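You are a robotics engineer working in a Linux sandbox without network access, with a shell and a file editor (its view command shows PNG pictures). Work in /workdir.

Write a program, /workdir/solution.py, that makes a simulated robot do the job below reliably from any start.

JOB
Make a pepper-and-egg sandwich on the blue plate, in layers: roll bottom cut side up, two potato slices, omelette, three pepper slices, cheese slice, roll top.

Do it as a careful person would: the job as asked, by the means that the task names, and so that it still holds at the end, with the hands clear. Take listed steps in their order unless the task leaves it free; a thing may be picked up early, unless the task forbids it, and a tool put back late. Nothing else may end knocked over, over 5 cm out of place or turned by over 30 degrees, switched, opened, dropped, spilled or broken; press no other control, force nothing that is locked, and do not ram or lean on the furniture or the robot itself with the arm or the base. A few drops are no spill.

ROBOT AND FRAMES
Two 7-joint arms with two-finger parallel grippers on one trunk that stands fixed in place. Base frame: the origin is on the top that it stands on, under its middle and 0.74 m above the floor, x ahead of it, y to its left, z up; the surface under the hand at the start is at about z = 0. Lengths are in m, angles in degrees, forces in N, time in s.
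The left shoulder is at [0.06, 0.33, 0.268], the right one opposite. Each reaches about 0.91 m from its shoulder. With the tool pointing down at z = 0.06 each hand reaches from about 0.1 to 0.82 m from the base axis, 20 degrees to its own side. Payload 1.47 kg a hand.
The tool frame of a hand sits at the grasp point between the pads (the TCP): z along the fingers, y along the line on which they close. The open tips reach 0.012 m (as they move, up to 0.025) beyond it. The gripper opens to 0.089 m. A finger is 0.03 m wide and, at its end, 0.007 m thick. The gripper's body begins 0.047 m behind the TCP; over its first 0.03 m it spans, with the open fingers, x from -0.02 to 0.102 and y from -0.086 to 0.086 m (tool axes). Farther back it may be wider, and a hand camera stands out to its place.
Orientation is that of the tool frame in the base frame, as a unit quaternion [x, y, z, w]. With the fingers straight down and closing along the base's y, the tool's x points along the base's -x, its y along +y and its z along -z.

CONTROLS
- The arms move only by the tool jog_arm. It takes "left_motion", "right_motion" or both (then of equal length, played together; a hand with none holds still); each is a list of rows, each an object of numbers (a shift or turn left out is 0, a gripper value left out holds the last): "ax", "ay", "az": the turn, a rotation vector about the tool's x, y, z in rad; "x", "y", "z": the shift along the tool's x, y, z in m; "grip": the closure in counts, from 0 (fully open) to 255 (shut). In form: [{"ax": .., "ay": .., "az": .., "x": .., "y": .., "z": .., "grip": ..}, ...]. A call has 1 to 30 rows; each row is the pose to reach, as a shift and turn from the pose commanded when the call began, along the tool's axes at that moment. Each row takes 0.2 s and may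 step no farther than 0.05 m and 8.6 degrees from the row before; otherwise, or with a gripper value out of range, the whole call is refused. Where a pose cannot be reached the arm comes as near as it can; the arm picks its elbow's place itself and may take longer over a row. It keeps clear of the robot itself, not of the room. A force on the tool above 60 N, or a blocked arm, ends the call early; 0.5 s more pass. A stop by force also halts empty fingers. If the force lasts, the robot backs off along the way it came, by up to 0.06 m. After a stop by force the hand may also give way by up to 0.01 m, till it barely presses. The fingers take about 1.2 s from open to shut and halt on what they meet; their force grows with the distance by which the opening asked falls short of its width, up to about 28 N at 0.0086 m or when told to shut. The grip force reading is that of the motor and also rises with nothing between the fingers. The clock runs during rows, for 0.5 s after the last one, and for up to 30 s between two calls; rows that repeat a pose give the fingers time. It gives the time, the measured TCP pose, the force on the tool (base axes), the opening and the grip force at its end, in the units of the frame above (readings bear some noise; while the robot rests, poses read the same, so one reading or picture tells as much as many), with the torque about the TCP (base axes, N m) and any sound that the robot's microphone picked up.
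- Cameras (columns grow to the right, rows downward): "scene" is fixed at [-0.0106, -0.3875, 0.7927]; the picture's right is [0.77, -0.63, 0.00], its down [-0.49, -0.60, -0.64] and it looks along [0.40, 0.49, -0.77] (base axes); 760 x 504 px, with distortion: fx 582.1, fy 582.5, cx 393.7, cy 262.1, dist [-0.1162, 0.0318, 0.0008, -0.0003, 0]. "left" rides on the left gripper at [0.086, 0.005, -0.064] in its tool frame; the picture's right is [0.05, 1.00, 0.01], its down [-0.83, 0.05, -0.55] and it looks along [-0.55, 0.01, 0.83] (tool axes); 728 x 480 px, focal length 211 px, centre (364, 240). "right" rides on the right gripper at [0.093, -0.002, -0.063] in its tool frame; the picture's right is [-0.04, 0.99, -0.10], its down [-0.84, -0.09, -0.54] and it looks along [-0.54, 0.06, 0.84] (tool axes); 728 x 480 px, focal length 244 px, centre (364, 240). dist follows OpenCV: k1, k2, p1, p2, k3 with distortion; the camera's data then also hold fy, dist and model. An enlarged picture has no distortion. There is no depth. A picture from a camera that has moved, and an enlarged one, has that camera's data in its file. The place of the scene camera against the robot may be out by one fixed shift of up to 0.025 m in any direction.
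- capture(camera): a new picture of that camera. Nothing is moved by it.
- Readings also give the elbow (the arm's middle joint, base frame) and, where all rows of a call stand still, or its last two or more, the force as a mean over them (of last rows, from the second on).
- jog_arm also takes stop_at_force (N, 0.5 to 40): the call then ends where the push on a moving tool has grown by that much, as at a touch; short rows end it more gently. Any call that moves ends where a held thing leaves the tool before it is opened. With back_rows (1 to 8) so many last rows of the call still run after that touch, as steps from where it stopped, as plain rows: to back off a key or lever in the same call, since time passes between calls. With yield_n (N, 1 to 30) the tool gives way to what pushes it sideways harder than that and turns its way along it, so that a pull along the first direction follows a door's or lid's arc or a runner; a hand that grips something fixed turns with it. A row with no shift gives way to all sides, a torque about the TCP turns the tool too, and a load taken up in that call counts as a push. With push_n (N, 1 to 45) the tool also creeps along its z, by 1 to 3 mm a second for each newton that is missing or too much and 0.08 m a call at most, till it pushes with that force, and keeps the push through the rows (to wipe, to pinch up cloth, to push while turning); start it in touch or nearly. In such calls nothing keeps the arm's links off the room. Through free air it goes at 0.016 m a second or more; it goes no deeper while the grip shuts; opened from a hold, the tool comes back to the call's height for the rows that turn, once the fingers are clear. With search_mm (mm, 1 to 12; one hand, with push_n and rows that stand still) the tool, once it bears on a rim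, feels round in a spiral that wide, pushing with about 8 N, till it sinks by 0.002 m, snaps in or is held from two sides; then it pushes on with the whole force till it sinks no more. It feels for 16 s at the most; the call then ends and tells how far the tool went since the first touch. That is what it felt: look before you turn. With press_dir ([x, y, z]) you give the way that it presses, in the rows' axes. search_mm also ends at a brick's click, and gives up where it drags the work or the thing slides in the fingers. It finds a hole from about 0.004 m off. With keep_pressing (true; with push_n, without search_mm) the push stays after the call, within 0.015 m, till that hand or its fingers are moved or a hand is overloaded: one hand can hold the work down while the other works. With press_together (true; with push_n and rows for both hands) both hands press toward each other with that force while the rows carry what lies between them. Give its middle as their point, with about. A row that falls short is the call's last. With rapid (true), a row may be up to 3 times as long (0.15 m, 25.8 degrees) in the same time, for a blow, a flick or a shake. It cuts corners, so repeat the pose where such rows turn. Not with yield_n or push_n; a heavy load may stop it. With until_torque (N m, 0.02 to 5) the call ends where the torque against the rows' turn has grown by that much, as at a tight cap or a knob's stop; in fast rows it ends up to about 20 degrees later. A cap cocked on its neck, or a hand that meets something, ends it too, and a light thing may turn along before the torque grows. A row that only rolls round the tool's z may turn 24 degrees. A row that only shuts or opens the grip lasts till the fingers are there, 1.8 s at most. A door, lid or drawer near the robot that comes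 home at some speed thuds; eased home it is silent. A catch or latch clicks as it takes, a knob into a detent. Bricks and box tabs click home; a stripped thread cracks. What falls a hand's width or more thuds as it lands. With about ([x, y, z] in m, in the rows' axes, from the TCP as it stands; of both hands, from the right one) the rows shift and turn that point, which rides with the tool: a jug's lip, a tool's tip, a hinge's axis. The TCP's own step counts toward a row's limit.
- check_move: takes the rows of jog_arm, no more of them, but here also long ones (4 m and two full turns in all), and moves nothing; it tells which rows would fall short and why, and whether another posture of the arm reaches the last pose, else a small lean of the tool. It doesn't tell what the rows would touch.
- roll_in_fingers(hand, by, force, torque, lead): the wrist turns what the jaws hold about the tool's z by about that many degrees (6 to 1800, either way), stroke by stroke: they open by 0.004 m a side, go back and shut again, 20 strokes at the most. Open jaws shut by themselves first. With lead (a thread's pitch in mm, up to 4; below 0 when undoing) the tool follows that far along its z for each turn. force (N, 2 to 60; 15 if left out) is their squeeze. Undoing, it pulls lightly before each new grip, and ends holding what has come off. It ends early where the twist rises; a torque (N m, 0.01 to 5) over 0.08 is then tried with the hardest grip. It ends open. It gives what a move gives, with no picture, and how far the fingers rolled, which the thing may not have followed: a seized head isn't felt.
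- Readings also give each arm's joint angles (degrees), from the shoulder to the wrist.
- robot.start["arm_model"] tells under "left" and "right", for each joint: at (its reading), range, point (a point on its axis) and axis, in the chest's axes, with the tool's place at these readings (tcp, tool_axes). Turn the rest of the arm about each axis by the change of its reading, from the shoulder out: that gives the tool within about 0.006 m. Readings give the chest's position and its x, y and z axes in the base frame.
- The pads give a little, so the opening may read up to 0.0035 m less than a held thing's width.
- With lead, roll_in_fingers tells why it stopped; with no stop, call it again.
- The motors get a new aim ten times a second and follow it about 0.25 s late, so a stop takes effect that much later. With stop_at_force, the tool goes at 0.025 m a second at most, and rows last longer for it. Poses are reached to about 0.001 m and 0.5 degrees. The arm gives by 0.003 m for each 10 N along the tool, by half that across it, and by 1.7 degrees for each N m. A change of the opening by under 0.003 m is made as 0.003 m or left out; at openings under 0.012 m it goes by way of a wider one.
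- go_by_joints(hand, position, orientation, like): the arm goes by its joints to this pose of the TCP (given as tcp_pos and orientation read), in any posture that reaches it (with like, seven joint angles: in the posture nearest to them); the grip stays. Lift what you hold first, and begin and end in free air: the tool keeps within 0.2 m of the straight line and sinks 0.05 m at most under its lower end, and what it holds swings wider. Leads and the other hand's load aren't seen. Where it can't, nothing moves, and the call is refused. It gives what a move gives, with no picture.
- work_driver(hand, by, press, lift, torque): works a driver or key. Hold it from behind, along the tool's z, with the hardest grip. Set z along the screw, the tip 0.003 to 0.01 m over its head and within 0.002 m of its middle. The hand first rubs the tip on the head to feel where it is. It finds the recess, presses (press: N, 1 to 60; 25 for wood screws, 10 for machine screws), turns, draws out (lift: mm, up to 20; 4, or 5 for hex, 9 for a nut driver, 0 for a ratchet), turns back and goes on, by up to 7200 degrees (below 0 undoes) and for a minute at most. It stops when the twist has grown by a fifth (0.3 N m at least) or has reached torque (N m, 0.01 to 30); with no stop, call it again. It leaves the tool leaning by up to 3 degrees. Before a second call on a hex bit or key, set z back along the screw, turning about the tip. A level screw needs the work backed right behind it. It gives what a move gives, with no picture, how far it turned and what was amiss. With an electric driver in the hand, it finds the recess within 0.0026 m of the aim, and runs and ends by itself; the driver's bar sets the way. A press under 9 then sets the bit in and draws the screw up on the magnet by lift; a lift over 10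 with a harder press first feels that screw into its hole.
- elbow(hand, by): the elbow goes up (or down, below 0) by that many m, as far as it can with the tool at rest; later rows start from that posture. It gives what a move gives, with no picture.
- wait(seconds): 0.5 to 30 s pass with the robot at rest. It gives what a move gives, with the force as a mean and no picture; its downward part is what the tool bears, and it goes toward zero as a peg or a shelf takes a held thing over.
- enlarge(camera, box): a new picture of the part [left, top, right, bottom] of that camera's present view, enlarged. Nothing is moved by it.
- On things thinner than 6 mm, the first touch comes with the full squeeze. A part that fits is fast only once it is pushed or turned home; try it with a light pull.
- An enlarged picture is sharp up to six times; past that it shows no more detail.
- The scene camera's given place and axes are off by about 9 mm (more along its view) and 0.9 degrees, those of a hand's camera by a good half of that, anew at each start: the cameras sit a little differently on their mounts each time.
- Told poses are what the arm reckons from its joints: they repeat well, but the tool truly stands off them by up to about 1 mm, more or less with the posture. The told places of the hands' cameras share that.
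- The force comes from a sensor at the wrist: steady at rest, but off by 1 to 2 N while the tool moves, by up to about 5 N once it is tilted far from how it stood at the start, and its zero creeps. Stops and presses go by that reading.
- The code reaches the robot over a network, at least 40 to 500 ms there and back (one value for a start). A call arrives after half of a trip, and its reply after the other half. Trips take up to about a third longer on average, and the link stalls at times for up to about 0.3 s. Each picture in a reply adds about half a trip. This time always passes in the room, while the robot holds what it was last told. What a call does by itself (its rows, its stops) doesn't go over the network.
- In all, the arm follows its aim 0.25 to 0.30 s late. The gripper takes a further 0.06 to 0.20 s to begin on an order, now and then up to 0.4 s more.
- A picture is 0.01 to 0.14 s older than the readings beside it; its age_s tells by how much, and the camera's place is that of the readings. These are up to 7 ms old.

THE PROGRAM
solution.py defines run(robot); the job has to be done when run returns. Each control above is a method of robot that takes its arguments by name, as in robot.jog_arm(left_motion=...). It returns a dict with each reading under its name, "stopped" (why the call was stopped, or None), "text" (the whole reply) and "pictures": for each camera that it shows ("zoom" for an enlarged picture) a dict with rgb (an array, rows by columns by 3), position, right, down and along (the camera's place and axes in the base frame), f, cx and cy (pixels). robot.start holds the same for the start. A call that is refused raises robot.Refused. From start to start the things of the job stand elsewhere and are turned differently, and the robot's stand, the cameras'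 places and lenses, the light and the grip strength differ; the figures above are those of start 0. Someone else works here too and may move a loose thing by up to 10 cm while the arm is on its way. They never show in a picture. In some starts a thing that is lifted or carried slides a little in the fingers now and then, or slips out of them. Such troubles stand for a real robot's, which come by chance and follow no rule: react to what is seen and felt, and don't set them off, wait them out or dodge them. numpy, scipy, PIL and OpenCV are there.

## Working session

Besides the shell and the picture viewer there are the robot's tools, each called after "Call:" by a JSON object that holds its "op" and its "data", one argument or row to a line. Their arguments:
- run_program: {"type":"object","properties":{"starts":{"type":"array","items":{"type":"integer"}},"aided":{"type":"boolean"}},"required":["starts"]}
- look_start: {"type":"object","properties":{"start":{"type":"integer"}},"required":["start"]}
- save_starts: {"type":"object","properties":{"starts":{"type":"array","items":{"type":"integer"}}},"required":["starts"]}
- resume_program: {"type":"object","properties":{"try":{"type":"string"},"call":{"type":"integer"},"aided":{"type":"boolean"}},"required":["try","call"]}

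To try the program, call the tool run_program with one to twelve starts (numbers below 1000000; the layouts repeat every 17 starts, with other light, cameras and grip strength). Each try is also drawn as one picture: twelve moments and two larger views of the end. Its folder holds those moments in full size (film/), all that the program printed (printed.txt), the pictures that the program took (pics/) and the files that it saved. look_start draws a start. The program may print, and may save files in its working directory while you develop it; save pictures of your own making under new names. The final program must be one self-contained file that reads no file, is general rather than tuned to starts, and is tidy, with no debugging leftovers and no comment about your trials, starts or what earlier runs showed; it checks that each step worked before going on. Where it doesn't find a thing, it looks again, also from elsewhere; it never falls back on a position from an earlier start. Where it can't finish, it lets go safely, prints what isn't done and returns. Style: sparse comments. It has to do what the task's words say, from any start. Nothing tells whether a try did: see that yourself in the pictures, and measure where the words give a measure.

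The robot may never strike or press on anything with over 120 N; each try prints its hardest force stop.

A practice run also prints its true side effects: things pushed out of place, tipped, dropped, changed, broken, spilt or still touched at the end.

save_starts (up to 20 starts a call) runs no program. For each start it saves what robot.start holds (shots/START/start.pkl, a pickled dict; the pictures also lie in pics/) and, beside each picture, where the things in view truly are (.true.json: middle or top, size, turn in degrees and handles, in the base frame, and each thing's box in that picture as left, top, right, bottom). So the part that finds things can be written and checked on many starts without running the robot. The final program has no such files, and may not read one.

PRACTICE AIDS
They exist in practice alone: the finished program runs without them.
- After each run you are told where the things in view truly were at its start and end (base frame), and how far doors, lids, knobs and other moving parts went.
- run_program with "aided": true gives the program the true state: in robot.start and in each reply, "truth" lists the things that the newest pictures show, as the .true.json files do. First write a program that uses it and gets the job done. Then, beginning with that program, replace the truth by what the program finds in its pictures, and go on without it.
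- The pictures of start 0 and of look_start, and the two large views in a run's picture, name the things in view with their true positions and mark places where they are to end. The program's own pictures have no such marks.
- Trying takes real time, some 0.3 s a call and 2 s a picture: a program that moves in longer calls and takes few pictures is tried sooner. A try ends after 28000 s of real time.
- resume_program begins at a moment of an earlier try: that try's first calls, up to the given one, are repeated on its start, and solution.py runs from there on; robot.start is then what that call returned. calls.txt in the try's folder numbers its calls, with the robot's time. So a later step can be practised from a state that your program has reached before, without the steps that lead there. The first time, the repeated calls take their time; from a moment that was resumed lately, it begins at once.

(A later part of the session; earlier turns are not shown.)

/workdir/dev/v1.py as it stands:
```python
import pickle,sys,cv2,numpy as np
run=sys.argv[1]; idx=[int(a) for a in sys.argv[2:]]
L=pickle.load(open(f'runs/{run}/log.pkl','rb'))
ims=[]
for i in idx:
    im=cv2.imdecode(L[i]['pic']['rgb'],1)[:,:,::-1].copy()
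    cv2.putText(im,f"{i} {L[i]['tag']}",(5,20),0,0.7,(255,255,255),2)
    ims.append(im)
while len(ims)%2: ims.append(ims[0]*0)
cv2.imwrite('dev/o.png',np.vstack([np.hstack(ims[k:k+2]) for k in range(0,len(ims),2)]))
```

Call:
{"op": "run_program", "data": {
  "starts": [714016,714000,714001,714003,714012,714014],
  "aided": true
}}

```text
start 714016: the program ran to its end; ended at 582 s after 290 calls; force stops 0; side effects: none; picture: runs/094_start714016/film.png
truly, at the start (base frame, m): roll bottom middle [0.55, 0.145, 0.01], turned 51.0 degrees; potato slice middle [0.336, -0.313, 0.015], turned 149.0 degrees; potato slice middle [0.411, -0.296, 0.015], turned -28.0 degrees; omelette middle [0.264, -0.225, 0.016], turned -98.0 degrees; roasted pepper slice middle [0.349, -0.164, 0.013], turned 68.0 degrees; roasted pepper slice middle [0.382, -0.189, 0.013], turned 47.0 degrees; roasted pepper slice middle [0.438, -0.199, 0.013], turned -150.0 degrees; cheese slice middle [0.3, 0.245, 0.033], turned -104.0 degrees; roll top middle [0.4, 0.252, 0.019], turned -84.0 degrees; blue oval plate middle [0.341, 0.025, 0.014], turned -92.0 degrees; cheddar block middle [0.296, 0.247, 0.018], turned 84.0 degrees; beech cutting board middle [0.362, -0.008, 0.0], turned -96.0 degrees; black griddle middle [0.334, -0.233, 0.011], turned 84.0 degrees
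truly, at the end (base frame, m): potato slice middle [0.336, -0.313, 0.015], turned 149.0 degrees; omelette middle [0.264, -0.225, 0.016], turned -98.0 degrees; roasted pepper slice middle [0.349, -0.164, 0.013], turned 68.0 degrees; cheese slice middle [0.358, 0.237, 0.008], turned -94.0 degrees; roll top middle [0.425, 0.243, 0.019], turned -94.0 degrees; blue oval plate middle [0.341, 0.025, 0.014], turned -92.0 degrees; cheddar block middle [0.295, 0.247, 0.018], turned 84.0 degrees; beech cutting board middle [0.363, -0.008, 0.0], turned -96.0 degrees; napkin middle [0.123, -0.566, 0.011], its own corners [[0.172, -0.539, -0.006], [0.219, -0.616, -0.006], [0.119, -0.635, -0.006], [0.045, -0.44, -0.006]], 33% lying open; black griddle middle [0.334, -0.233, 0.011], turned 84.0 degrees
1 tilt 0 z 3 S in 0 S in 0 S in 0 S in 0 S in 0 N way 0 caught 0 caught 0 FAIL block 0 mm 0 deg tilt 0

start 714000: the program ran to its end; ended at 950 s after 489 calls; force stops 0; side effects: sub cheese is still touched; picture: runs/094_start714000/film.png
truly, at the start (base frame, m): roll bottom middle [0.545, 0.188, 0.009], turned 91.0 degrees; potato slice middle [0.345, -0.279, 0.021], turned -19.0 degrees; potato slice middle [0.44, -0.273, 0.021], turned -7.0 degrees; omelette middle [0.261, -0.18, 0.023], turned 91.0 degrees; roasted pepper slice middle [0.33, -0.156, 0.02], turned -48.0 degrees; roasted pepper slice middle [0.376, -0.144, 0.02], turned 125.0 degrees; roasted pepper slice middle [0.446, -0.178, 0.02], turned -83.0 degrees; cheese slice middle [0.245, 0.243, 0.038], turned 107.0 degrees; roll top middle [0.168, 0.214, 0.019], turned 90.0 degrees; blue oval plate middle [0.312, 0.048, 0.02], turned -74.0 degrees; black griddle middle [0.339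, -0.207, 0.018], turned 87.0 degrees; beech cutting board middle [0.34, 0.001, 0.006], turned -89.0 degrees; cheddar block middle [0.242, 0.247, 0.024], turned 97.0 degrees
truly, at the end (base frame, m): roll bottom middle [0.545, 0.188, 0.009], turned 91.0 degrees; potato slice middle [0.345, -0.279, 0.021], turned -19.0 degrees; potato slice middle [0.44, -0.273, 0.021], turned -7.0 degrees; omelette middle [0.261, -0.18, 0.023], turned 91.0 degrees; roasted pepper slice middle [0.33, -0.156, 0.02], turned -48.0 degrees; roasted pepper slice middle [0.376, -0.144, 0.02], turned 125.0 degrees; roasted pepper slice middle [0.446, -0.178, 0.02], turned -83.0 degrees; cheese slice middle [0.199, 0.236, 0.087], turned -83.0 degrees; roll top middle [0.142, 0.209, 0.014], turned 99.0 degrees; blue oval plate middle [0.312, 0.048, 0.02], turned -74.0 degrees; cheddar block middle [0.259, 0.248, 0.024], turned 97.0 degrees; beech cutting board middle [0.34, 0.001, 0.006], turned -89.0 degrees; napkin middle [0.152, -0.535, 0.017], its own corners [[0.2, -0.508, 0.001], [0.248, -0.583, 0.001], [0.148, -0.604, 0.001], [0.072, -0.41, 0.001]], 33% lying open; black griddle middle [0.339, -0.207, 0.017], turned 87.0 degrees
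1 tilt 0 z 4 S in 0 OK block 0 mm 1 deg tilt 0
2 tilt 0 z 4 S in 0 OK block 3 mm 1 deg tilt 0
3 tilt 5 z 27 seen 0 seen 0 fingers 0 fingers 1 caught 1 seen 2 caught 19 OK block 20 mm -1 deg tilt 0

start 714001: the program ran to its end; ended at 694 s after 326 calls; force stops 0; side effects: sub cheese is still touched; picture: runs/094_start714001/film.png
truly, at the start (base frame, m): roll bottom middle [0.339, 0.295, 0.018], turned 87.0 degrees; potato slice middle [0.315, -0.305, 0.019], turned 137.0 degrees; potato slice middle [0.389, -0.345, 0.019], turned -23.0 degrees; omelette middle [0.237, -0.266, 0.021], turned 88.0 degrees; roasted pepper slice middle [0.318, -0.204, 0.018], turned -98.0 degrees; roasted pepper slice middle [0.363, -0.228, 0.018], turned -69.0 degrees; roasted pepper slice middle [0.406, -0.235, 0.018], turned 120.0 degrees; cheese slice middle [0.232, 0.186, 0.037], turned -99.0 degrees; roll top middle [0.46, -0.044, 0.02], turned 71.0 degrees; blue oval plate middle [0.287, -0.008, 0.018], turned -104.0 degrees; black griddle middle [0.306, -0.266, 0.016], turned 90.0 degrees; beech cutting board middle [0.305, -0.043, 0.004], turned -90.0 degrees
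truly, at the end (base frame, m): roll bottom middle [0.339, 0.295, 0.018], turned 87.0 degrees; potato slice middle [0.315, -0.305, 0.019], turned 137.0 degrees; potato slice middle [0.389, -0.345, 0.019], turned -23.0 degrees; omelette middle [0.237, -0.266, 0.021], turned 88.0 degrees; roasted pepper slice middle [0.318, -0.204, 0.018], turned -98.0 degrees; roasted pepper slice middle [0.363, -0.228, 0.018], turned -69.0 degrees; roasted pepper slice middle [0.406, -0.235, 0.018], turned 120.0 degrees; cheese slice middle [0.285, 0.199, 0.09], turned -85.0 degrees; roll top middle [0.46, -0.044, 0.02], turned 71.0 degrees; blue oval plate middle [0.288, -0.008, 0.018], turned -104.0 degrees; cheddar block middle [0.222, 0.186, 0.022], turned 95.0 degrees; beech cutting board middle [0.305, -0.043, 0.004], turned -90.0 degrees; napkin middle [0.096, -0.564, 0.015], its own corners [[0.145, -0.536, -0.001], [0.192, -0.612, -0.001], [0.093, -0.632, -0.001], [0.016, -0.438, -0.001]], 33% lying open; black griddle middle [0.306, -0.266, 0.016], turned 90.0 degrees
1 tilt 0 z 3 S in 0 S in 0 S in 0 S in 0 S in 0 OK block 6 mm 3 deg tilt 0
2 tilt 0 z 3 S in 0 OK block 2 mm 1 deg tilt 0
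3 tilt 0 z 3 S in 0 OK block 0 mm 0 deg tilt 0

start 714003: the program ran to its end; ended at 720 s after 328 calls; force stops 0; side effects: none; picture: runs/094_start714003/film.png
truly, at the start (base frame, m): roll bottom middle [0.398, 0.196, 0.016], turned 91.0 degrees; potato slice middle [0.371, -0.256, 0.017], turned 105.0 degrees; potato slice middle [0.443, -0.268, 0.017], turned -19.0 degrees; omelette middle [0.279, -0.233, 0.019], turned 90.0 degrees; roasted pepper slice middle [0.331, -0.16, 0.015], turned -76.0 degrees; roasted pepper slice middle [0.385, -0.179, 0.015], turned -89.0 degrees; roasted pepper slice middle [0.429, -0.133, 0.015], turned 135.0 degrees; cheese slice middle [0.222, 0.249, 0.035], turned -87.0 degrees; roll top middle [0.307, 0.277, 0.021], turned 111.0 degrees; blue oval plate middle [0.289, 0.052, 0.016], turned -101.0 degrees; black griddle middle [0.343, -0.217, 0.014], turned 104.0 degrees; beech cutting board middle [0.319, 0.016, 0.001], turned -85.0 degrees; cheddar block middle [0.222, 0.252, 0.02], turned 102.0 degrees
truly, at the end (base frame, m): roll bottom middle [0.4, 0.196, 0.016], turned 89.0 degrees; omelette middle [0.279, -0.233, 0.019], turned 90.0 degrees; roasted pepper slice middle [0.331, -0.16, 0.015], turned -76.0 degrees; roasted pepper slice middle [0.429, -0.133, 0.015], turned 135.0 degrees; cheese slice middle [0.275, 0.287, 0.01], turned -78.0 degrees; roll top middle [0.343, 0.288, 0.021], turned 100.0 degrees; blue oval plate middle [0.289, 0.052, 0.016], turned -101.0 degrees; cheddar block middle [0.218, 0.25, 0.02], turned 104.0 degrees; beech cutting board middle [0.319, 0.016, 0.001], turned -85.0 degrees
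1 tilt 35 z 17 S in 1 S in 1 S in 1 S in 1 S in 1 caught 4 caught 4 caught 4 FAIL block 4 mm 2 deg tilt 0

start 714012: the program ran to its end; ended at 568 s after 302 calls; force stops 0; side effects: sub cheese is still touched; picture: runs/094_start714012/film.png
truly, at the start (base frame, m): roll bottom middle [0.489, 0.071, 0.008], turned 96.0 degrees; potato slice middle [0.295, -0.342, 0.015], turned -78.0 degrees; potato slice middle [0.37, -0.341, 0.015], turned -88.0 degrees; omelette middle [0.225, -0.268, 0.017], turned -88.0 degrees; roasted pepper slice middle [0.295, -0.217, 0.014], turned -78.0 degrees; roasted pepper slice middle [0.349, -0.186, 0.014], turned -110.0 degrees; roasted pepper slice middle [0.38, -0.235, 0.014], turned -92.0 degrees; cheese slice middle [0.224, 0.213, 0.033], turned 12.0 degrees; roll top middle [0.402, 0.28, 0.019], turned -64.0 degrees; blue oval plate middle [0.297, -0.009, 0.014], turned -85.0 degrees; black griddle middle [0.291, -0.26, 0.012], turned 87.0 degrees; beech cutting board middle [0.314, -0.03, -0.001], turned -91.0 degrees; cheddar block middle [0.226, 0.216, 0.018], turned 18.0 degrees
truly, at the end (base frame, m): roll bottom middle [0.489, 0.071, 0.008], turned 96.0 degrees; potato slice middle [0.37, -0.341, 0.015], turned -88.0 degrees; omelette middle [0.225, -0.268, 0.017], turned -88.0 degrees; roasted pepper slice middle [0.349, -0.186, 0.014], turned -110.0 degrees; roasted pepper slice middle [0.38, -0.235, 0.014], turned -92.0 degrees; cheese slice middle [0.251, 0.157, 0.09], turned 24.0 degrees; roll top middle [0.402, 0.28, 0.019], turned -64.0 degrees; blue oval plate middle [0.297, -0.009, 0.014], turned -85.0 degrees; cheddar block middle [0.226, 0.218, 0.018], turned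 18.0 degrees; beech cutting board middle [0.314, -0.03, -0.001], turned -91.0 degrees; black griddle middle [0.291, -0.26, 0.012], turned 87.0 degrees
1 tilt 0 z 3 S in 0 OK block 0 mm 0 deg tilt 0
2 tilt 0 z 3 0.029] 0 S in 0 OK block 0 mm 0 deg tilt 0
3 tilt 0 z 3 S in 0 OK block 2 mm 0 deg tilt 0

start 714014: the program ran to its end; ended at 656 s after 351 calls; force stops 0; side effects: sub cheese is still touched; picture: runs/094_start714014/film.png
truly, at the start (base frame, m): roll bottom middle [0.436, 0.239, 0.012], turned -35.0 degrees; potato slice middle [0.343, -0.29, 0.013], turned -120.0 degrees; potato slice middle [0.41, -0.312, 0.013], turned -22.0 degrees; omelette middle [0.253, -0.256, 0.015], turned 89.0 degrees; roasted pepper slice middle [0.319, -0.198, 0.012], turned -82.0 degrees; roasted pepper slice middle [0.367, -0.191, 0.012], turned 112.0 degrees; roasted pepper slice middle [0.418, -0.155, 0.012], turned 105.0 degrees; cheese slice middle [0.229, 0.207, 0.03], turned 113.0 degrees; roll top middle [0.317, 0.23, 0.017], turned 98.0 degrees; blue oval plate middle [0.283, 0.022, 0.012], turned -102.0 degrees; black griddle middle [0.322, -0.243, 0.01], turned 97.0 degrees; cheddar block middle [0.224, 0.208, 0.015], turned 107.0 degrees; beech cutting board middle [0.312, -0.016, -0.002], turned -88.0 degrees
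truly, at the end (base frame, m): roll bottom middle [0.436, 0.239, 0.012], turned -36.0 degrees; potato slice middle [0.343, -0.29, 0.013], turned -120.0 degrees; potato slice middle [0.41, -0.312, 0.013], turned -22.0 degrees; omelette middle [0.253, -0.256, 0.015], turned 89.0 degrees; roasted pepper slice middle [0.319, -0.198, 0.012], turned -82.0 degrees; roasted pepper slice middle [0.367, -0.191, 0.012], turned 112.0 degrees; roasted pepper slice middle [0.418, -0.155, 0.012], turned 105.0 degrees; cheese slice middle [0.164, 0.193, 0.087], turned -75.0 degrees; roll top middle [0.347, 0.243, 0.017], turned 102.0 degrees; blue oval plate middle [0.283, 0.022, 0.012], turned -102.0 degrees; cheddar block middle [0.227, 0.209, 0.015], turned 105.0 degrees; beech cutting board middle [0.312, -0.016, -0.002], turned -88.0 degrees; napkin middle [0.135, -0.587, 0.009], its own corners [[0.182, -0.557, -0.007], [0.234, -0.629, -0.007], [0.136, -0.656, -0.007], [0.048, -0.467, -0.007]], 33% lying open; black griddle middle [0.322, -0.242, 0.01], turned 97.0 degrees
1 tilt 0 z 2 S in 0 OK block 2 mm -2 deg tilt 0
2 tilt 28 z 14 S in 0 S in 0 S in 0 OK block 0 mm 0 deg tilt 0
3 tilt 0 z 2 S in 0 OK block 0 mm 0 deg tilt 0
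```

```bash
cd /workdir; f(){ grep -v "^    b.* \(potato\|pepper\|omelette\|griddle\|roll bottom\|blue plate\)" runs/$1/notes.txt | sed -n "$2" | grep -v "carry\|^update\|SLID\|BLOCK\|PRINT" | sed 's/cheese slice //; s/ s\[[0-9. ]*\]//' | cut -c1-130; }; f 094_start714016 '/TEST 1/,$p'; echo; f 094_start714003 '/TEST 1/,$p' | grep -v "confirm"
```

```text
TEST 1
GRIP left (0, 0) merit -31.1 gaps 5.0 lean -0
  #14 confirm b0.82 v1.0 d[-1.0 1.0 -0.1] [338.0 242.1 9.8] y84 t0 ERR [-1.0 -2.9 1.8] y0 t0
  feel True left [0.3 0.6 4.8] t162.8 [338.3 242.8 35.4] w15.9/16.0 g0.7 Fz2.4
  PUSH 16 [20.1 -11.6 0.1] None t166.9 [348.2 221.3 35.4] w15.9/16.0 g0.0 Fz3.0
  PUSH 15 [18.6 -10.5 0.2] None t170.6 [356.4 201.6 35.3] w15.9/16.0 g0.2 Fz-0.2
  PUSH 14 [-17.6 9.6 0.1] None t174.1 [349.1 220.0 35.4] w15.7/16.0 g0.0 Fz2.9
    b0.80  roll top [410.1 247.0 19.4] y86 t2 ERR [-0.9 -1.0 0.4] y0 t2
    b0.78  [345.7 229.9 8.0] y85 t0 ERR [0.7 -1.1 -0.0] y-0 t0
GRIP left (0, 0.009) merit -5.8 gaps 5.0 lean -0
  #18 confirm b0.89 v1.0 d[-0.5 0.2 -0.2] [345.5 229.4 7.7] y84 t0 ERR [0.5 -1.6 -0.3] y-1 t0
  feel True left [0.6 0.1 6.9] t216.7 [345.2 220.6 35.4] w16.5/16.0 g0.0 Fz0.3
  PUSH 16 [20.1 -11.6 0.1] None t220.7 [353.9 199.6 35.4] w16.5/16.0 g0.0 Fz0.4
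  PUSH 15 [18.9 -11.8 0.1] None t224.4 [364.2 179.7 35.4] w16.5/16.0 g0.0 Fz-0.2
  PUSH 14 [-17.2 10.3 0.0] None t227.9 [356.0 197.5 35.2] w16.5/16.0 g0.0 Fz2.5
    b0.87  [354.9 209.6 6.8] y85 t0 ERR [-0.1 -1.4 -1.2] y-0 t0
    b0.79  roll top [421.4 243.0 19.1] y85 t1 ERR [-0.6 -0.0 0.1] y0 t1
GRIP left (0, 0) merit -4.9 gaps 6.0 lean -0
  #22 confirm b0.91 v1.0 d[0.4 -0.3 -0.2] [355.2 210.0 6.5] y85 t0 ERR [0.2 -1.0 -1.5] y-0 t0
  feel True left [0.3 -0.1 8.1] t270.4 [355.0 210.0 35.4] w15.7/16.0 g0.0 Fz1.9
  PUSH 16 [-23.2 -0.0 0.0] None t274.4 [357.0 232.7 35.3] w15.9/16.0 g0.4 Fz4.0
  PUSH 15 [-22.2 -0.0 -0.0] None t278.2 [359.2 254.7 35.3] w15.7/16.0 g0.4 Fz2.7
  PUSH 14 [19.9 0.3 -0.0] None t281.7 [357.0 235.6 35.2] w15.7/16.0 g0.1 Fz2.8
    b0.78  roll top [421.4 243.0 19.1] y85 t1 ERR [-0.6 -0.0 0.1] y0 t1
    b0.87  [357.0 235.9 6.6] y85 t0 ERR [-0.0 -1.1 -1.4] y0 t0
GRIP left (0, -0.009) merit -5.7 gaps 6.0 lean -0
  #26 confirm b0.92 v1.0 d[1.1 0.2 -0.2] [356.9 237.0 6.4] y85 t0 ERR [-0.1 0.0 -1.6] y0 t0
  feel True left [0.0 0.2 8.3] t322.5 [357.1 246.3 35.4] w15.7/16.0 g0.0 Fz0.3
  PUSH 16 [23.2 0.1 0.1] None t326.6 [354.4 223.1 35.2] w15.7/16.0 g0.0 Fz0.5
  PUSH 15 [21.7 -0.7 -0.1] None t330.3 [353.3 201.8 35.3] w15.7/16.0 g0.1 Fz3.5
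  PUSH 14 [-19.7 -0.1 -0.0] None t333.8 [355.4 220.2 35.2] w15.7/16.0 g0.1 Fz2.8
    b0.79  roll top [421.4 243.0 19.1] y85 t1 ERR [-0.6 -0.0 0.1] y0 t1
    b0.87  [355.6 212.2 6.3] y85 t0 ERR [-0.4 -0.8 -1.7] y0 t0
GRIP left (0, 0.009) merit -8.3 gaps 8.3 lean -0
  #30 confirm b0.90 v1.0 d[0.3 -0.3 -0.1] [355.9 212.5 6.2] y85 t0 ERR [-0.1 -0.5 -1.8] y0 t0
  feel True left [0.0 0.2 8.4] t375.0 [353.5 203.8 35.4] w15.7/16.0 g0.1 Fz0.6
  PUSH 16 [-23.2 0.2 0.2] None t379.0 [355.6 227.1 35.3] w15.7/16.0 g0.3 Fz3.2
  PUSH 15 [-21.6 0.3 -0.0] None t382.7 [357.4 248.5 35.4] w15.7/16.0 g0.1 Fz2.6
  PUSH 14 [19.9 -0.0 0.1] None t386.2 [355.5 228.7 35.4] w15.7/16.0 g0.0 Fz0.7
    b0.78  roll top [421.4 243.0 19.1] y85 t1 ERR [-0.6 -0.0 0.1] y0 t1
    b0.85  [357.7 235.7 6.5] y85 t0 ERR [-0.3 -1.3 -1.5] y-1 t0
GRIP left (0, -0.009) merit -10.8 gaps 8.0 lean -0
  #34 confirm b0.92 v1.0 d[1.4 -0.2 -0.2] [358.1 237.0 6.2] y85 t0 ERR [0.1 -0.0 -1.8] y-1 t0
  feel True left [0.3 0.2 8.2] t427.1 [357.6 246.3 35.2] w16.5/16.0 g0.2 Fz0.7
  feel True left [1.0 0.1 10.8] t432.3 [358.3 246.2 38.6] w60.3/59.8 g0.1 Fz0.0
  NUDGED
    b0.77  roll top [421.4 243.0 19.1] y85 t1 ERR [-2.6 -0.0 0.1] y-1 t1
    b0.89  [357.7 236.0 6.8] y85 t0 ERR [-0.3 -1.0 -1.2] y-1 t0
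GRIP left (0, 0) merit -15.2 gaps 6.0 lean -0
  #38 confirm b0.92 v1.0 d[0.4 -0.5 -0.2] [358.3 236.3 6.6] y85 t0 ERR [0.3 -0.7 -1.4] y-1 t0
  feel True left [-0.3 0.6 8.1] t471.9 [357.5 237.0 35.5] w15.7/16.0 g0.1 Fz0.4
  feel True left [0.3 0.6 9.1] t477.3 [358.1 237.0 37.2] w58.0/57.7 g0.0 Fz-0.1
  #39 confirm b0.88 v1.0 d[-0.6 0.6 -0.6] [357.7 235.7 7.1] y85 t0 ERR [-0.3 -1.3 -0.9] y-1 t0
    close t480.4 [358.0 236.8 39.5] w48.1/47.9 g0.2 Fz-0.3
    settled t481.5 [358.0 236.8 39.5] w48.1/47.9 g0.0 Fz-0.3
    close t488.5 [358.0 236.8 39.5] w44.1/44.4 g0.1 Fz-0.3
    settled t489.6 [358.0 236.8 39.5] w44.1/44.4 g0.0 Fz-0.2
  pinch 47.9 False t495.3 [358.0 236.8 39.5] w44.1/44.4 g0.0 Fz-0.2 left [ 20  -6  -3 161  -1  25 -76]
    b0.50  roll top [421.4 243.0 19.1] y85 t1 ERR [-3.6 -0.0 0.1] y-1 t1
    b0.90  [357.8 236.0 6.5] y85 t0 ERR [-0.2 -1.0 -1.5] y-1 t0
GRIP left (0, 0.009) merit -18.1 gaps 6.0 lean -0
  #43 confirm b0.90 v1.0 d[0.5 -0.4 -0.2] [358.2 236.5 6.3] y85 t0 ERR [0.2 -0.5 -1.7] y-1 t0
  feel True left [0.2 -0.0 8.4] t536.1 [357.2 227.5 35.5] w15.7/16.0 g0.0 Fz-0.1
  feel True left [0.0 -0.2 7.7] t540.5 [357.0 227.3 35.8] w58.0/57.6 g0.1 Fz-0.2
  #44 confirm b0.85 v1.0 d[-0.9 0.2 -0.5] [358.0 235.6 7.2] y85 t0 ERR [-0.0 -1.4 -0.8] y-1 t0
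    close t543.5 [356.6 227.4 37.7] w48.1/47.8 g0.0 Fz-0.4
    settled t544.7 [356.6 227.4 37.7] w48.1/47.8 g0.1 Fz-0.6
    close t551.7 [356.6 227.4 37.7] w44.1/44.3 g0.1 Fz-0.4
    settled t552.8 [356.6 227.4 37.7] w44.1/44.3 g0.1 Fz-0.4
  pinch 47.8 False t558.5 [356.6 227.4 37.7] w44.1/44.3 g0.1 Fz-0.4 left [ 20  -5  -1 161  -1  24 -74]
    b0.31  roll top [421.4 243.0 19.1] y85 t1 ERR [-3.6 -0.0 0.1] y-1 t1
    b0.90  [357.9 236.0 6.8] y85 t0 ERR [-0.1 -1.0 -1.2] y-1 t0

TEST 1
GRIP right (0, 0.009) merit -5.5 gaps 9.5 lean -0
  feel True left [4.2 0.6 8.3] t189.7 [274.1 237.3 50.3] w15.6/16.0 g0.5 Fz-0.5
  PUSH 16 [-11.6 20.4 -4.3] None t193.9 [295.6 231.5 35.9] w16.1/16.0 g0.1 Fz1.9
    b0.77  [272.7 238.7 9.0] y102 t0 ERR [-0.3 -1.3 -1.0] y0 t0
    b0.70  roll top [321.5 279.1 20.5] y107 t0 ERR [-0.5 0.1 -0.5] y-0 t0
GRIP left (0, 0) merit -34.4 gaps 5.0 lean -0
  feel True left [0.3 0.3 7.7] t251.5 [273.0 239.4 37.3] w16.1/16.0 g0.3 Fz0.6
  PUSH 16 [-20.1 -11.7 0.0] None t255.7 [279.6 261.6 37.2] w16.1/16.0 g0.1 Fz0.6
  PUSH 15 [-18.6 -11.5 0.0] None t259.5 [287.6 281.6 36.9] w16.1/16.0 g0.2 Fz3.1
  PUSH 14 [16.6 10.5 -0.1] None t263.2 [280.2 264.3 37.0] w16.1/16.0 g0.4 Fz0.8
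    b0.78  [280.5 262.8 8.0] y102 t0 ERR [0.5 -1.2 -2.0] y-0 t0
    b0.62  roll top [340.9 286.8 20.3] y101 t1 ERR [-0.1 -1.2 -0.7] y0 t1
GRIP left (0, 0) merit -4.1 gaps 6.0 lean -0
  feel True left [0.5 -0.1 8.5] t308.4 [279.9 263.5 37.1] w16.1/16.0 g0.3 Fz7.4
  PUSH 16 [23.2 0.0 -0.0] None t312.6 [284.4 241.2 37.0] w16.1/16.0 g0.1 Fz3.6
  PUSH 15 [22.2 -0.2 -0.1] None t316.4 [289.3 219.3 37.3] w16.1/16.0 g0.0 Fz3.0
  PUSH 14 [-20.2 0.1 0.2] None t320.0 [285.0 238.7 37.3] w16.1/16.0 g0.0 Fz3.4
    b0.62  roll top [340.9 286.8 20.3] y101 t1 ERR [-0.1 -1.2 -0.7] y0 t1
    b0.80  [285.5 238.7 8.0] y102 t0 ERR [0.5 -1.3 -2.0] y-0 t0
GRIP left (0, -0.009) merit -3.9 gaps 6.0 lean -0
  feel True left [0.2 -0.3 8.4] t364.1 [282.9 247.4 37.0] w16.1/16.0 g0.1 Fz0.6
  PUSH 16 [-23.2 0.1 0.1] None t368.3 [278.6 270.4 37.0] w16.1/16.0 g0.0 Fz3.1
  PUSH 15 [-21.6 0.6 0.0] None t372.1 [272.3 291.5 37.1] w15.6/16.0 g0.0 Fz1.0
  PUSH 14 [20.3 -1.2 0.1] None t375.8 [278.2 272.2 37.1] w16.1/16.0 g0.0 Fz3.0
    b0.61  roll top [340.9 286.8 20.3] y101 t1 ERR [-0.1 -1.2 -0.7] y0 t1
    b0.79  [281.1 263.0 7.6] y102 t0 ERR [1.1 -1.0 -2.4] y0 t0
GRIP left (0, 0.009) merit -8.6 gaps 7.1 lean -0
  feel True left [0.4 -0.2 8.9] t419.5 [281.5 255.2 37.2] w15.6/16.0 g0.0 Fz0.8
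  PUSH 16 [-23.2 0.0 0.0] None t423.7 [276.4 278.3 37.1] w15.6/16.0 g0.2 Fz0.9
  PUSH 15 [-21.3 -0.2 -0.1] None t427.5 [273.3 299.1 36.9] w15.6/16.0 g0.0 Fz3.0
  PUSH 14 [19.7 1.0 -0.2] None t431.2 [275.8 279.7 36.9] w15.6/16.0 g0.1 Fz3.5
    b0.62  roll top [340.9 286.8 20.3] y101 t1 ERR [-0.1 -1.2 -0.7] y0 t1
    b0.81  [275.3 286.5 7.7] y102 t0 ERR [0.3 -0.5 -2.3] y-0 t0
GRIP left (0, -0.009) merit -5.3 gaps 6.8 lean -0
  feel True left [0.2 -0.3 8.8] t475.2 [271.7 295.3 37.1] w16.3/16.0 g0.2 Fz0.9
  feel True left [-0.3 -0.4 8.4] t481.2 [271.2 295.2 38.0] w58.8/58.6 g0.1 Fz0.4
    close t484.8 [271.2 295.3 40.3] w48.0/48.1 g0.0 Fz0.3
    settled t486.1 [271.2 295.3 40.3] w48.0/48.1 g0.1 Fz0.3
    close t494.0 [271.2 295.3 40.2] w44.9/44.6 g0.1 Fz0.4
    settled t495.3 [271.2 295.3 40.2] w44.9/44.6 g0.1 Fz0.4
  pinch 48.1 False t501.7 [271.2 295.3 40.2] w44.9/44.6 g0.1 Fz0.4 left [  4 -28   8 180   8  29 -74]
    b0.67  roll top [340.9 286.8 20.3] y101 t1 ERR [-1.1 -1.2 -0.7] y0 t1
    b0.81  [274.9 286.4 8.6] y102 t0 ERR [-0.1 -0.6 -1.4] y-0 t0
GRIP left (0, 0) merit -8.4 gaps 6.0 lean -0
  feel True left [0.4 0.3 7.9] t566.8 [274.6 286.6 37.1] w15.6/16.0 g0.0 Fz0.7
  feel True left [0.1 0.2 8.7] t571.5 [274.3 286.5 38.4] w57.6/57.1 g0.1 Fz0.2
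    close t574.9 [274.4 286.3 40.5] w47.5/47.5 g0.2 Fz0.1
    settled t576.1 [274.4 286.3 40.5] w47.5/47.5 g0.0 Fz0.2
    close t584.0 [274.4 286.3 40.5] w43.7/44.0 g0.1 Fz0.1
    settled t585.3 [274.4 286.3 40.5] w43.7/44.0 g0.1 Fz0.2
  pinch 47.5 False t591.8 [274.4 286.3 40.5] w43.7/44.0 g0.1 Fz0.2 left [  6 -28   8 179   8  28 -72]
    b0.66  roll top [340.9 286.8 20.3] y101 t1 ERR [-1.1 -1.2 -0.7] y0 t1
    b0.81  [275.2 286.2 8.3] y102 t0 ERR [0.2 -0.8 -1.7] y-0 t0
GRIP left (0, -0.009) merit -11.4 gaps 6.0 lean -0
  feel True left [0.0 0.2 8.0] t656.7 [272.6 295.5 37.0] w16.1/16.0 g0.1 Fz0.8
  feel True left [-0.1 0.0 7.6] t661.8 [272.5 295.3 37.2] w57.6/57.2 g0.0 Fz0.3
    close t665.1 [272.8 295.6 39.2] w47.5/47.6 g0.1 Fz0.2
    settled t666.4 [272.8 295.6 39.2] w47.5/47.6 g0.2 Fz0.3
    close t674.3 [272.7 295.6 39.1] w43.7/44.1 g0.0 Fz0.3
    settled t675.6 [272.7 295.6 39.1] w43.7/44.1 g0.0 Fz0.2
  pinch 47.6 False t682.1 [272.7 295.6 39.1] w43.7/44.1 g0.1 Fz0.3 left [  6 -28   6 180   6  28 -72]
    b0.51  roll top [340.9 286.8 20.3] y101 t1 ERR [-2.1 -1.2 -0.7] y1 t1
    b0.81  [275.2 286.4 8.7] y102 t0 ERR [0.2 -0.6 -1.3] y-0 t0
```

```bash
cd /workdir; f(){ grep -v "^    b.* \(potato\|pepper\|omelette\|griddle\|roll bottom\|blue plate\|roll top\)" runs/$1/notes.txt | sed -n "$2" | grep -v "carry\|^update\|SLID\|settled" | sed 's/cheese slice //; s/ s\[[0-9. ]*\]//' | cut -c1-130; }; f 094_start714000 '/TEST 3/,$p' | grep -v close; echo; f 094_start714012 '/TEST 2/,/PUSH/p'; echo; f 094_start714014 '/TEST 2/,/pinch/p' | grep -v confirm;  python3 dev/v1.py 094_start714000 31 34 35 39
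```

```text
TEST 3
GRIP left (0, 0) merit 12.0 gaps 14.0 lean -0
  #34 confirm b0.79 v1.0 d[0.7 -0.1 0.2] [206.5 236.7 34.7] y103 t0 ERR [0.5 0.7 -2.3] y0 t-5
  feel True left [0.8 0.2 10.2] t448.0 [207.2 236.9 65.7] w15.9/16.0 g0.1 Fz0.7
  feel False left [-0.1 -0.3 -0.3] t453.7 [206.3 236.4 58.1] w64.3/63.9 g0.0 Fz0.3
  #35 confirm b0.69 v1.0 d[-8.2 0.3 -0.2] [208.0 228.6 37.8] y103 t0 ERR [2.0 -7.4 0.8] y0 t-5
    b0.87  [206.2 235.6 36.6] y103 t0 ERR [0.2 -0.4 -0.4] y0 t-5
PRINT the is no longer where it was seen
GRIP left (0, 0) merit 9.5 gaps 14.0 lean -0
  #39 confirm b0.79 v1.0 d[-0.1 -0.6 0.1] [206.8 235.6 36.6] y103 t0 ERR [0.8 -0.4 -0.4] y0 t-5
  feel True left [-0.3 0.0 8.1] t496.3 [206.4 235.6 65.5] w16.4/16.0 g0.0 Fz0.9
  feel False left [-0.3 -0.5 -0.5] t501.8 [206.4 235.1 57.9] w62.4/62.7 g0.1 Fz0.1
  #40 confirm b0.69 v1.0 d[-7.7 0.4 0.3] [208.2 228.0 38.0] y103 t0 ERR [2.2 -8.0 1.0] y-0 t-5
    b0.87  [206.2 235.8 36.6] y103 t0 ERR [0.2 -0.2 -0.4] y0 t-5
PRINT the is no longer where it was seen
GRIP left (0, -0.009) merit 9.3 gaps 7.0 lean -0
  #44 confirm b0.79 v1.0 d[-0.6 -0.1 0.1] [206.4 235.2 36.7] y103 t0 ERR [0.4 -0.8 -0.3] y-0 t-5
  feel True left [-0.1 -0.2 8.2] t544.6 [204.2 243.8 65.7] w15.6/16.0 g0.0 Fz1.0
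  feel False left [-0.0 0.0 0.7] t549.9 [204.3 244.0 59.3] w55.5/55.8 g0.1 Fz0.6
  #45 confirm b0.69 v0.9 d[-0.8 -0.1 -0.3] [206.8 234.5 37.6] y103 t0 ERR [0.8 -1.5 0.6] y-0 t-5
  pinch 46.0 True t553.4 [204.4 243.4 59.6] w45.2/46.0 g1.3 Fz2.7 left [  78 -114  -81  181  -81  114    2]
  STOP stopped in row 3 (left hand): the held thing left the tool; the commanded p t556.9 [204.2 243.9 70.1] w44.8/46.0 g0.0 Fz0.3
    b0.86  [205.0 236.1 30.5] y103 t11 ERR [1.0 0.1 -2.5] y-0 t-4
    BLOCK cheddar block [243.1 246.0 23.3] y98 t0 ERR [4.1 -0.0 -0.7] y0 t0
PRINT the slipped out of the fingers
GRIP right (0, 0.009) merit -19.8 gaps 6.0 lean -0
  #49 confirm b0.76 v1.0 d[0.6 0.0 0.1] [204.8 236.7 30.6] y103 t11 ERR [0.8 0.7 -2.4] y0 t-4
  feel True left [-1.9 -0.5 10.8] t619.4 [201.6 227.2 62.2] w16.4/16.0 g0.1 Fz0.8
  feel False left [-0.2 -0.4 -0.4] t624.7 [202.6 227.2 54.7] w56.4/55.8 g0.0 Fz0.3
  #50 confirm b0.65 v1.0 d[-2.0 -0.4 -0.7] [205.1 234.8 34.0] y102 t11 ERR [1.1 -1.2 1.0] y-1 t-4
  pinch 46.6 True t629.1 [202.5 227.2 55.5] w46.4/46.6 g1.1 Fz2.5 right [-70 -36 145 106  14  41 147]
  #51 is_gone b0.96 v1.0 d[0.6 -0.0 0.4] blue plate [312.2 48.9 19.0] y106 t0 ERR [0.2 0.9 -1.0] y-0 t0
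    b0.84  [203.7 235.9 32.2] y102 t15 ERR [-0.3 -0.1 -0.8] y0 t-0
    BLOCK cheddar block [243.0 247.2 23.2] y98 t0 ERR [3.0 1.2 -0.8] y0 t0
PRINT the slipped out of the fingers
GRIP right (0, 0.009) merit -22.7 gaps 9.5 lean -10
  #54 confirm b0.74 v1.0 d[-0.2 0.0 0.1] [203.7 235.7 32.3] y102 t15 ERR [-0.3 -0.3 -0.7] y0 t-0
  feel True left [-2.1 -0.3 7.8] t706.6 [198.6 232.2 63.0] w15.6/16.0 g0.1 Fz1.3
  feel True left [-0.7 0.4 0.8] t712.4 [199.7 233.2 56.9] w59.2/58.6 g0.0 Fz0.7
  #55 confirm b0.64 v1.0 d[-0.1 -0.3 -0.3] [203.8 235.6 33.1] y102 t15 ERR [-0.2 -0.4 0.1] y-0 t-0
  pinch 46.0 False t731.6 [200.1 233.1 59.7] w42.3/42.5 g0.7 Fz0.7 right [-70 -32 147 116  16  24 146]
  #56 is_gone b0.96 v1.0 d[0.6 -0.0 0.4] blue plate [312.2 48.8 18.9] y106 t0 ERR [0.2 0.8 -1.1] y-0 t0
    b0.82  [204.0 235.4 29.7] y98 t11 ERR [1.0 0.4 -2.3] y-0 t-6
    BLOCK cheddar block [243.0 247.2 23.6] y98 t0 ERR [3.0 0.2 -0.4] y-0 t0
PRINT the was not caught
GRIP left (0, -0.009) merit -17.8 gaps 5.0 lean -20
  #59 confirm b0.71 v1.0 d[0.8 -0.8 0.6] [204.5 236.3 30.4] y98 t11 ERR [1.5 1.3 -1.6] y-0 t-6
  feel True left [-2.0 -0.6 9.9] t808.0 [195.9 249.5 64.2] w15.6/16.0 g0.2 Fz0.7
  feel False left [-0.1 -0.4 0.0] t813.3 [197.1 250.3 57.3] w54.0/53.9 g0.0 Fz0.7
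  #60 confirm b0.25 v0.9 d[-0.3 1.2 0.2] [202.7 235.8 33.5] y98 t11 ERR [3.7 -0.2 19.5] y-0 t11
    b0.79  [199.1 235.7 13.2] y98 t0 ERR [0.1 -0.3 -0.8] y-0 t0
    BLOCK cheddar block [241.8 245.0 23.3] y98 t0 ERR [0.8 -1.0 -0.7] y-0 t0
PRINT the is no longer where it was seen
GRIP left (0, 0) merit -41.6 gaps 5.0 lean -10
  #64 confirm b0.80 v1.0 d[-0.3 0.5 0.0] [198.6 235.3 13.2] y98 t0 ERR [-0.4 -0.7 -0.8] y-0 t0
  feel True left [-0.5 0.0 7.5] t860.9 [197.4 241.1 43.8] w15.6/16.0 g0.1 Fz0.7
  feel True left [0.1 -0.8 9.6] t866.8 [197.9 240.7 46.3] w54.5/54.3 g0.0 Fz0.2
  #65 confirm b0.73 v1.0 d[-0.4 -0.4 -0.2] [199.1 235.0 13.5] y98 t0 ERR [0.1 -1.0 -0.5] y1 t0
  pinch 46.2 False t886.1 [197.6 241.1 48.3] w42.3/42.7 g0.1 Fz0.1 left [ 93 -80 -73 176 -71  92   7]
    b0.83  [199.6 235.4 13.5] y97 t0 ERR [0.6 -0.6 -0.5] y0 t0
    BLOCK cheddar block [258.2 247.0 23.0] y98 t0 ERR [0.2 -1.0 -1.0] y-0 t0
PRINT the was not caught
GRIP left (0, -0.009) merit -37.7 gaps 6.0 lean -10
  #69 confirm b0.84 v1.0 d[-0.0 0.3 -0.1] [199.3 235.3 13.5] y98 t0 ERR [0.3 -0.7 -0.5] y1 t0
  feel True left [0.3 -0.2 7.3] t934.4 [198.1 249.9 43.8] w15.6/16.0 g0.1 Fz1.1
  feel False left [-0.5 -0.3 0.2] t940.1 [197.2 250.2 36.8] w55.5/55.9 g0.0 Fz-0.1
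  #70 confirm b0.66 v0.9 d[-1.2 0.6 -0.3] [198.9 234.1 13.5] y98 t0 ERR [-0.1 -1.9 -0.5] y1 t0
  pinch 46.6 True t944.6 [197.2 250.0 36.9] w50.0/47.9 g6.1 Fz0.1 left [ 88 -80 -76 178 -75  90   4]

TEST 2
GRIP left (0, 0) merit -2.2 gaps 9.5 lean -10
  #24 confirm b0.89 v1.0 d[-1.9 1.1 0.3] [211.7 268.2 5.6] y15 t0 ERR [-2.3 -0.8 -2.4] y-0 t0
PRINT the left hand does not reach [0.206 0.269 0.029]
GRIP right (0, 0.009) merit -0.0 gaps 9.5 lean -0
  #25 confirm b0.89 v1.0 d[1.6 -0.3 -0.0] [213.3 268.3 5.6] y15 t0 ERR [-0.7 -0.7 -2.4] y-0 t0
  feel True left [0.5 0.2 8.8] t360.5 [204.7 268.4 35.3] w16.1/16.0 g0.5 Fz0.5
  PUSH 17 [21.6 -12.6 0.4] None t364.8 [222.1 286.2 35.3] w16.1/16.0 g0.1 Fz4.0

TEST 2
GRIP right (0, 0) merit -36.2 gaps 5.0 lean -0
  feel True left [0.0 0.6 1.8] t315.1 [275.8 229.5 37.4] w16.0/16.0 g0.1 Fz0.5
  PUSH 16 [20.1 12.7 -0.1] None t319.1 [283.2 251.2 32.8] w16.8/16.0 g0.1 Fz2.4
  PUSH 15 [19.3 12.1 0.5] None t322.6 [289.2 272.3 30.2] w17.3/16.0 g0.1 Fz2.7
  PUSH 14 [-17.4 -7.5 6.7] None t326.0 [284.7 255.0 29.6] w17.3/16.0 g0.1 Fz3.4
  #25 is_gone b0.91 v0.9 d[0.3 -0.8 0.8] blue plate [284.0 21.5 12.9] y79 t0 ERR [1.0 -0.5 0.9] y1 t0
  #27 is_gone b0.94 v1.0 d[-0.4 -0.6 0.6] roll bottom [436.8 238.7 11.9] y145 t1 ERR [0.8 -0.3 -0.1] y-0 t1
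    b0.83  [268.3 249.1 6.9] y104 t0 ERR [0.3 0.1 0.9] y-0 t0
    BLOCK cheddar block [227.5 208.0 15.2] y105 t0 ERR [0.5 -1.0 0.2] y0 t0
PRINT the was hemmed in
GRIP right (0, 0) merit -32.3 gaps 5.0 lean -0
  feel True left [-0.1 0.1 6.3] t375.3 [268.1 249.9 34.0] w15.7/16.0 g0.0 Fz0.7
  PUSH 16 [20.1 11.6 0.0] None t379.3 [274.4 271.5 33.9] w16.0/16.0 g0.2 Fz2.8
  PUSH 15 [19.5 11.2 -0.0] None t382.9 [280.4 293.6 33.8] w15.7/16.0 g0.0 Fz3.0
  PUSH 14 [-17.8 -10.0 -0.0] None t386.3 [275.6 274.4 33.9] w15.7/16.0 g0.0 Fz2.2
  #31 is_gone b0.93 v1.0 d[-0.6 -0.7 0.6] roll bottom [437.0 238.6 11.9] y144 t1 ERR [1.0 -0.4 -0.1] y0 t1
    b0.87  [274.4 272.1 6.2] y103 t0 ERR [0.4 -0.9 0.2] y0 t0
    BLOCK cheddar block [227.7 207.8 15.0] y105 t0 ERR [0.7 -1.2 0.0] y0 t0
PRINT the was hemmed in
GRIP right (0, -0.009) merit 2.0 gaps 6.0 lean -0
  feel True left [0.1 0.8 6.9] t434.8 [271.9 282.0 34.0] w16.0/16.0 g0.3 Fz0.6
  PUSH 17 [25.0 -0.0 0.1] None t438.9 [266.1 306.1 34.1] w16.0/16.0 g0.3 Fz3.4
  #35 is_gone b0.93 v1.0 d[-1.2 -0.5 0.8] roll bottom [437.4 238.1 12.1] y144 t1 ERR [1.4 -0.9 0.1] y0 t1
    b0.88  [268.1 295.7 6.2] y103 t0 ERR [0.1 -0.3 0.2] y0 t0
    BLOCK cheddar block [227.7 207.8 15.1] y105 t0 ERR [0.7 -1.2 0.1] y-0 t0
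PRINT the was hemmed in
GRIP right (0, -0.009) merit 4.9 gaps 7.0 lean -0
  feel True left [0.1 0.0 6.8] t485.9 [266.7 304.3 34.0] w16.0/16.0 g0.1 Fz0.0
  feel False left [-0.3 0.2 -0.1] t490.7 [266.3 304.5 26.6] w57.6/57.3 g0.1 Fz0.0
    close t492.2 [266.3 304.7 27.0] w49.9/47.1 g7.3 Fz0.4
  pinch 47.1 True t493.2 [266.3 304.7 27.0] w49.9/47.1 g7.6 Fz0.0 right [-90 -57 152  70  27  60 -45]
```

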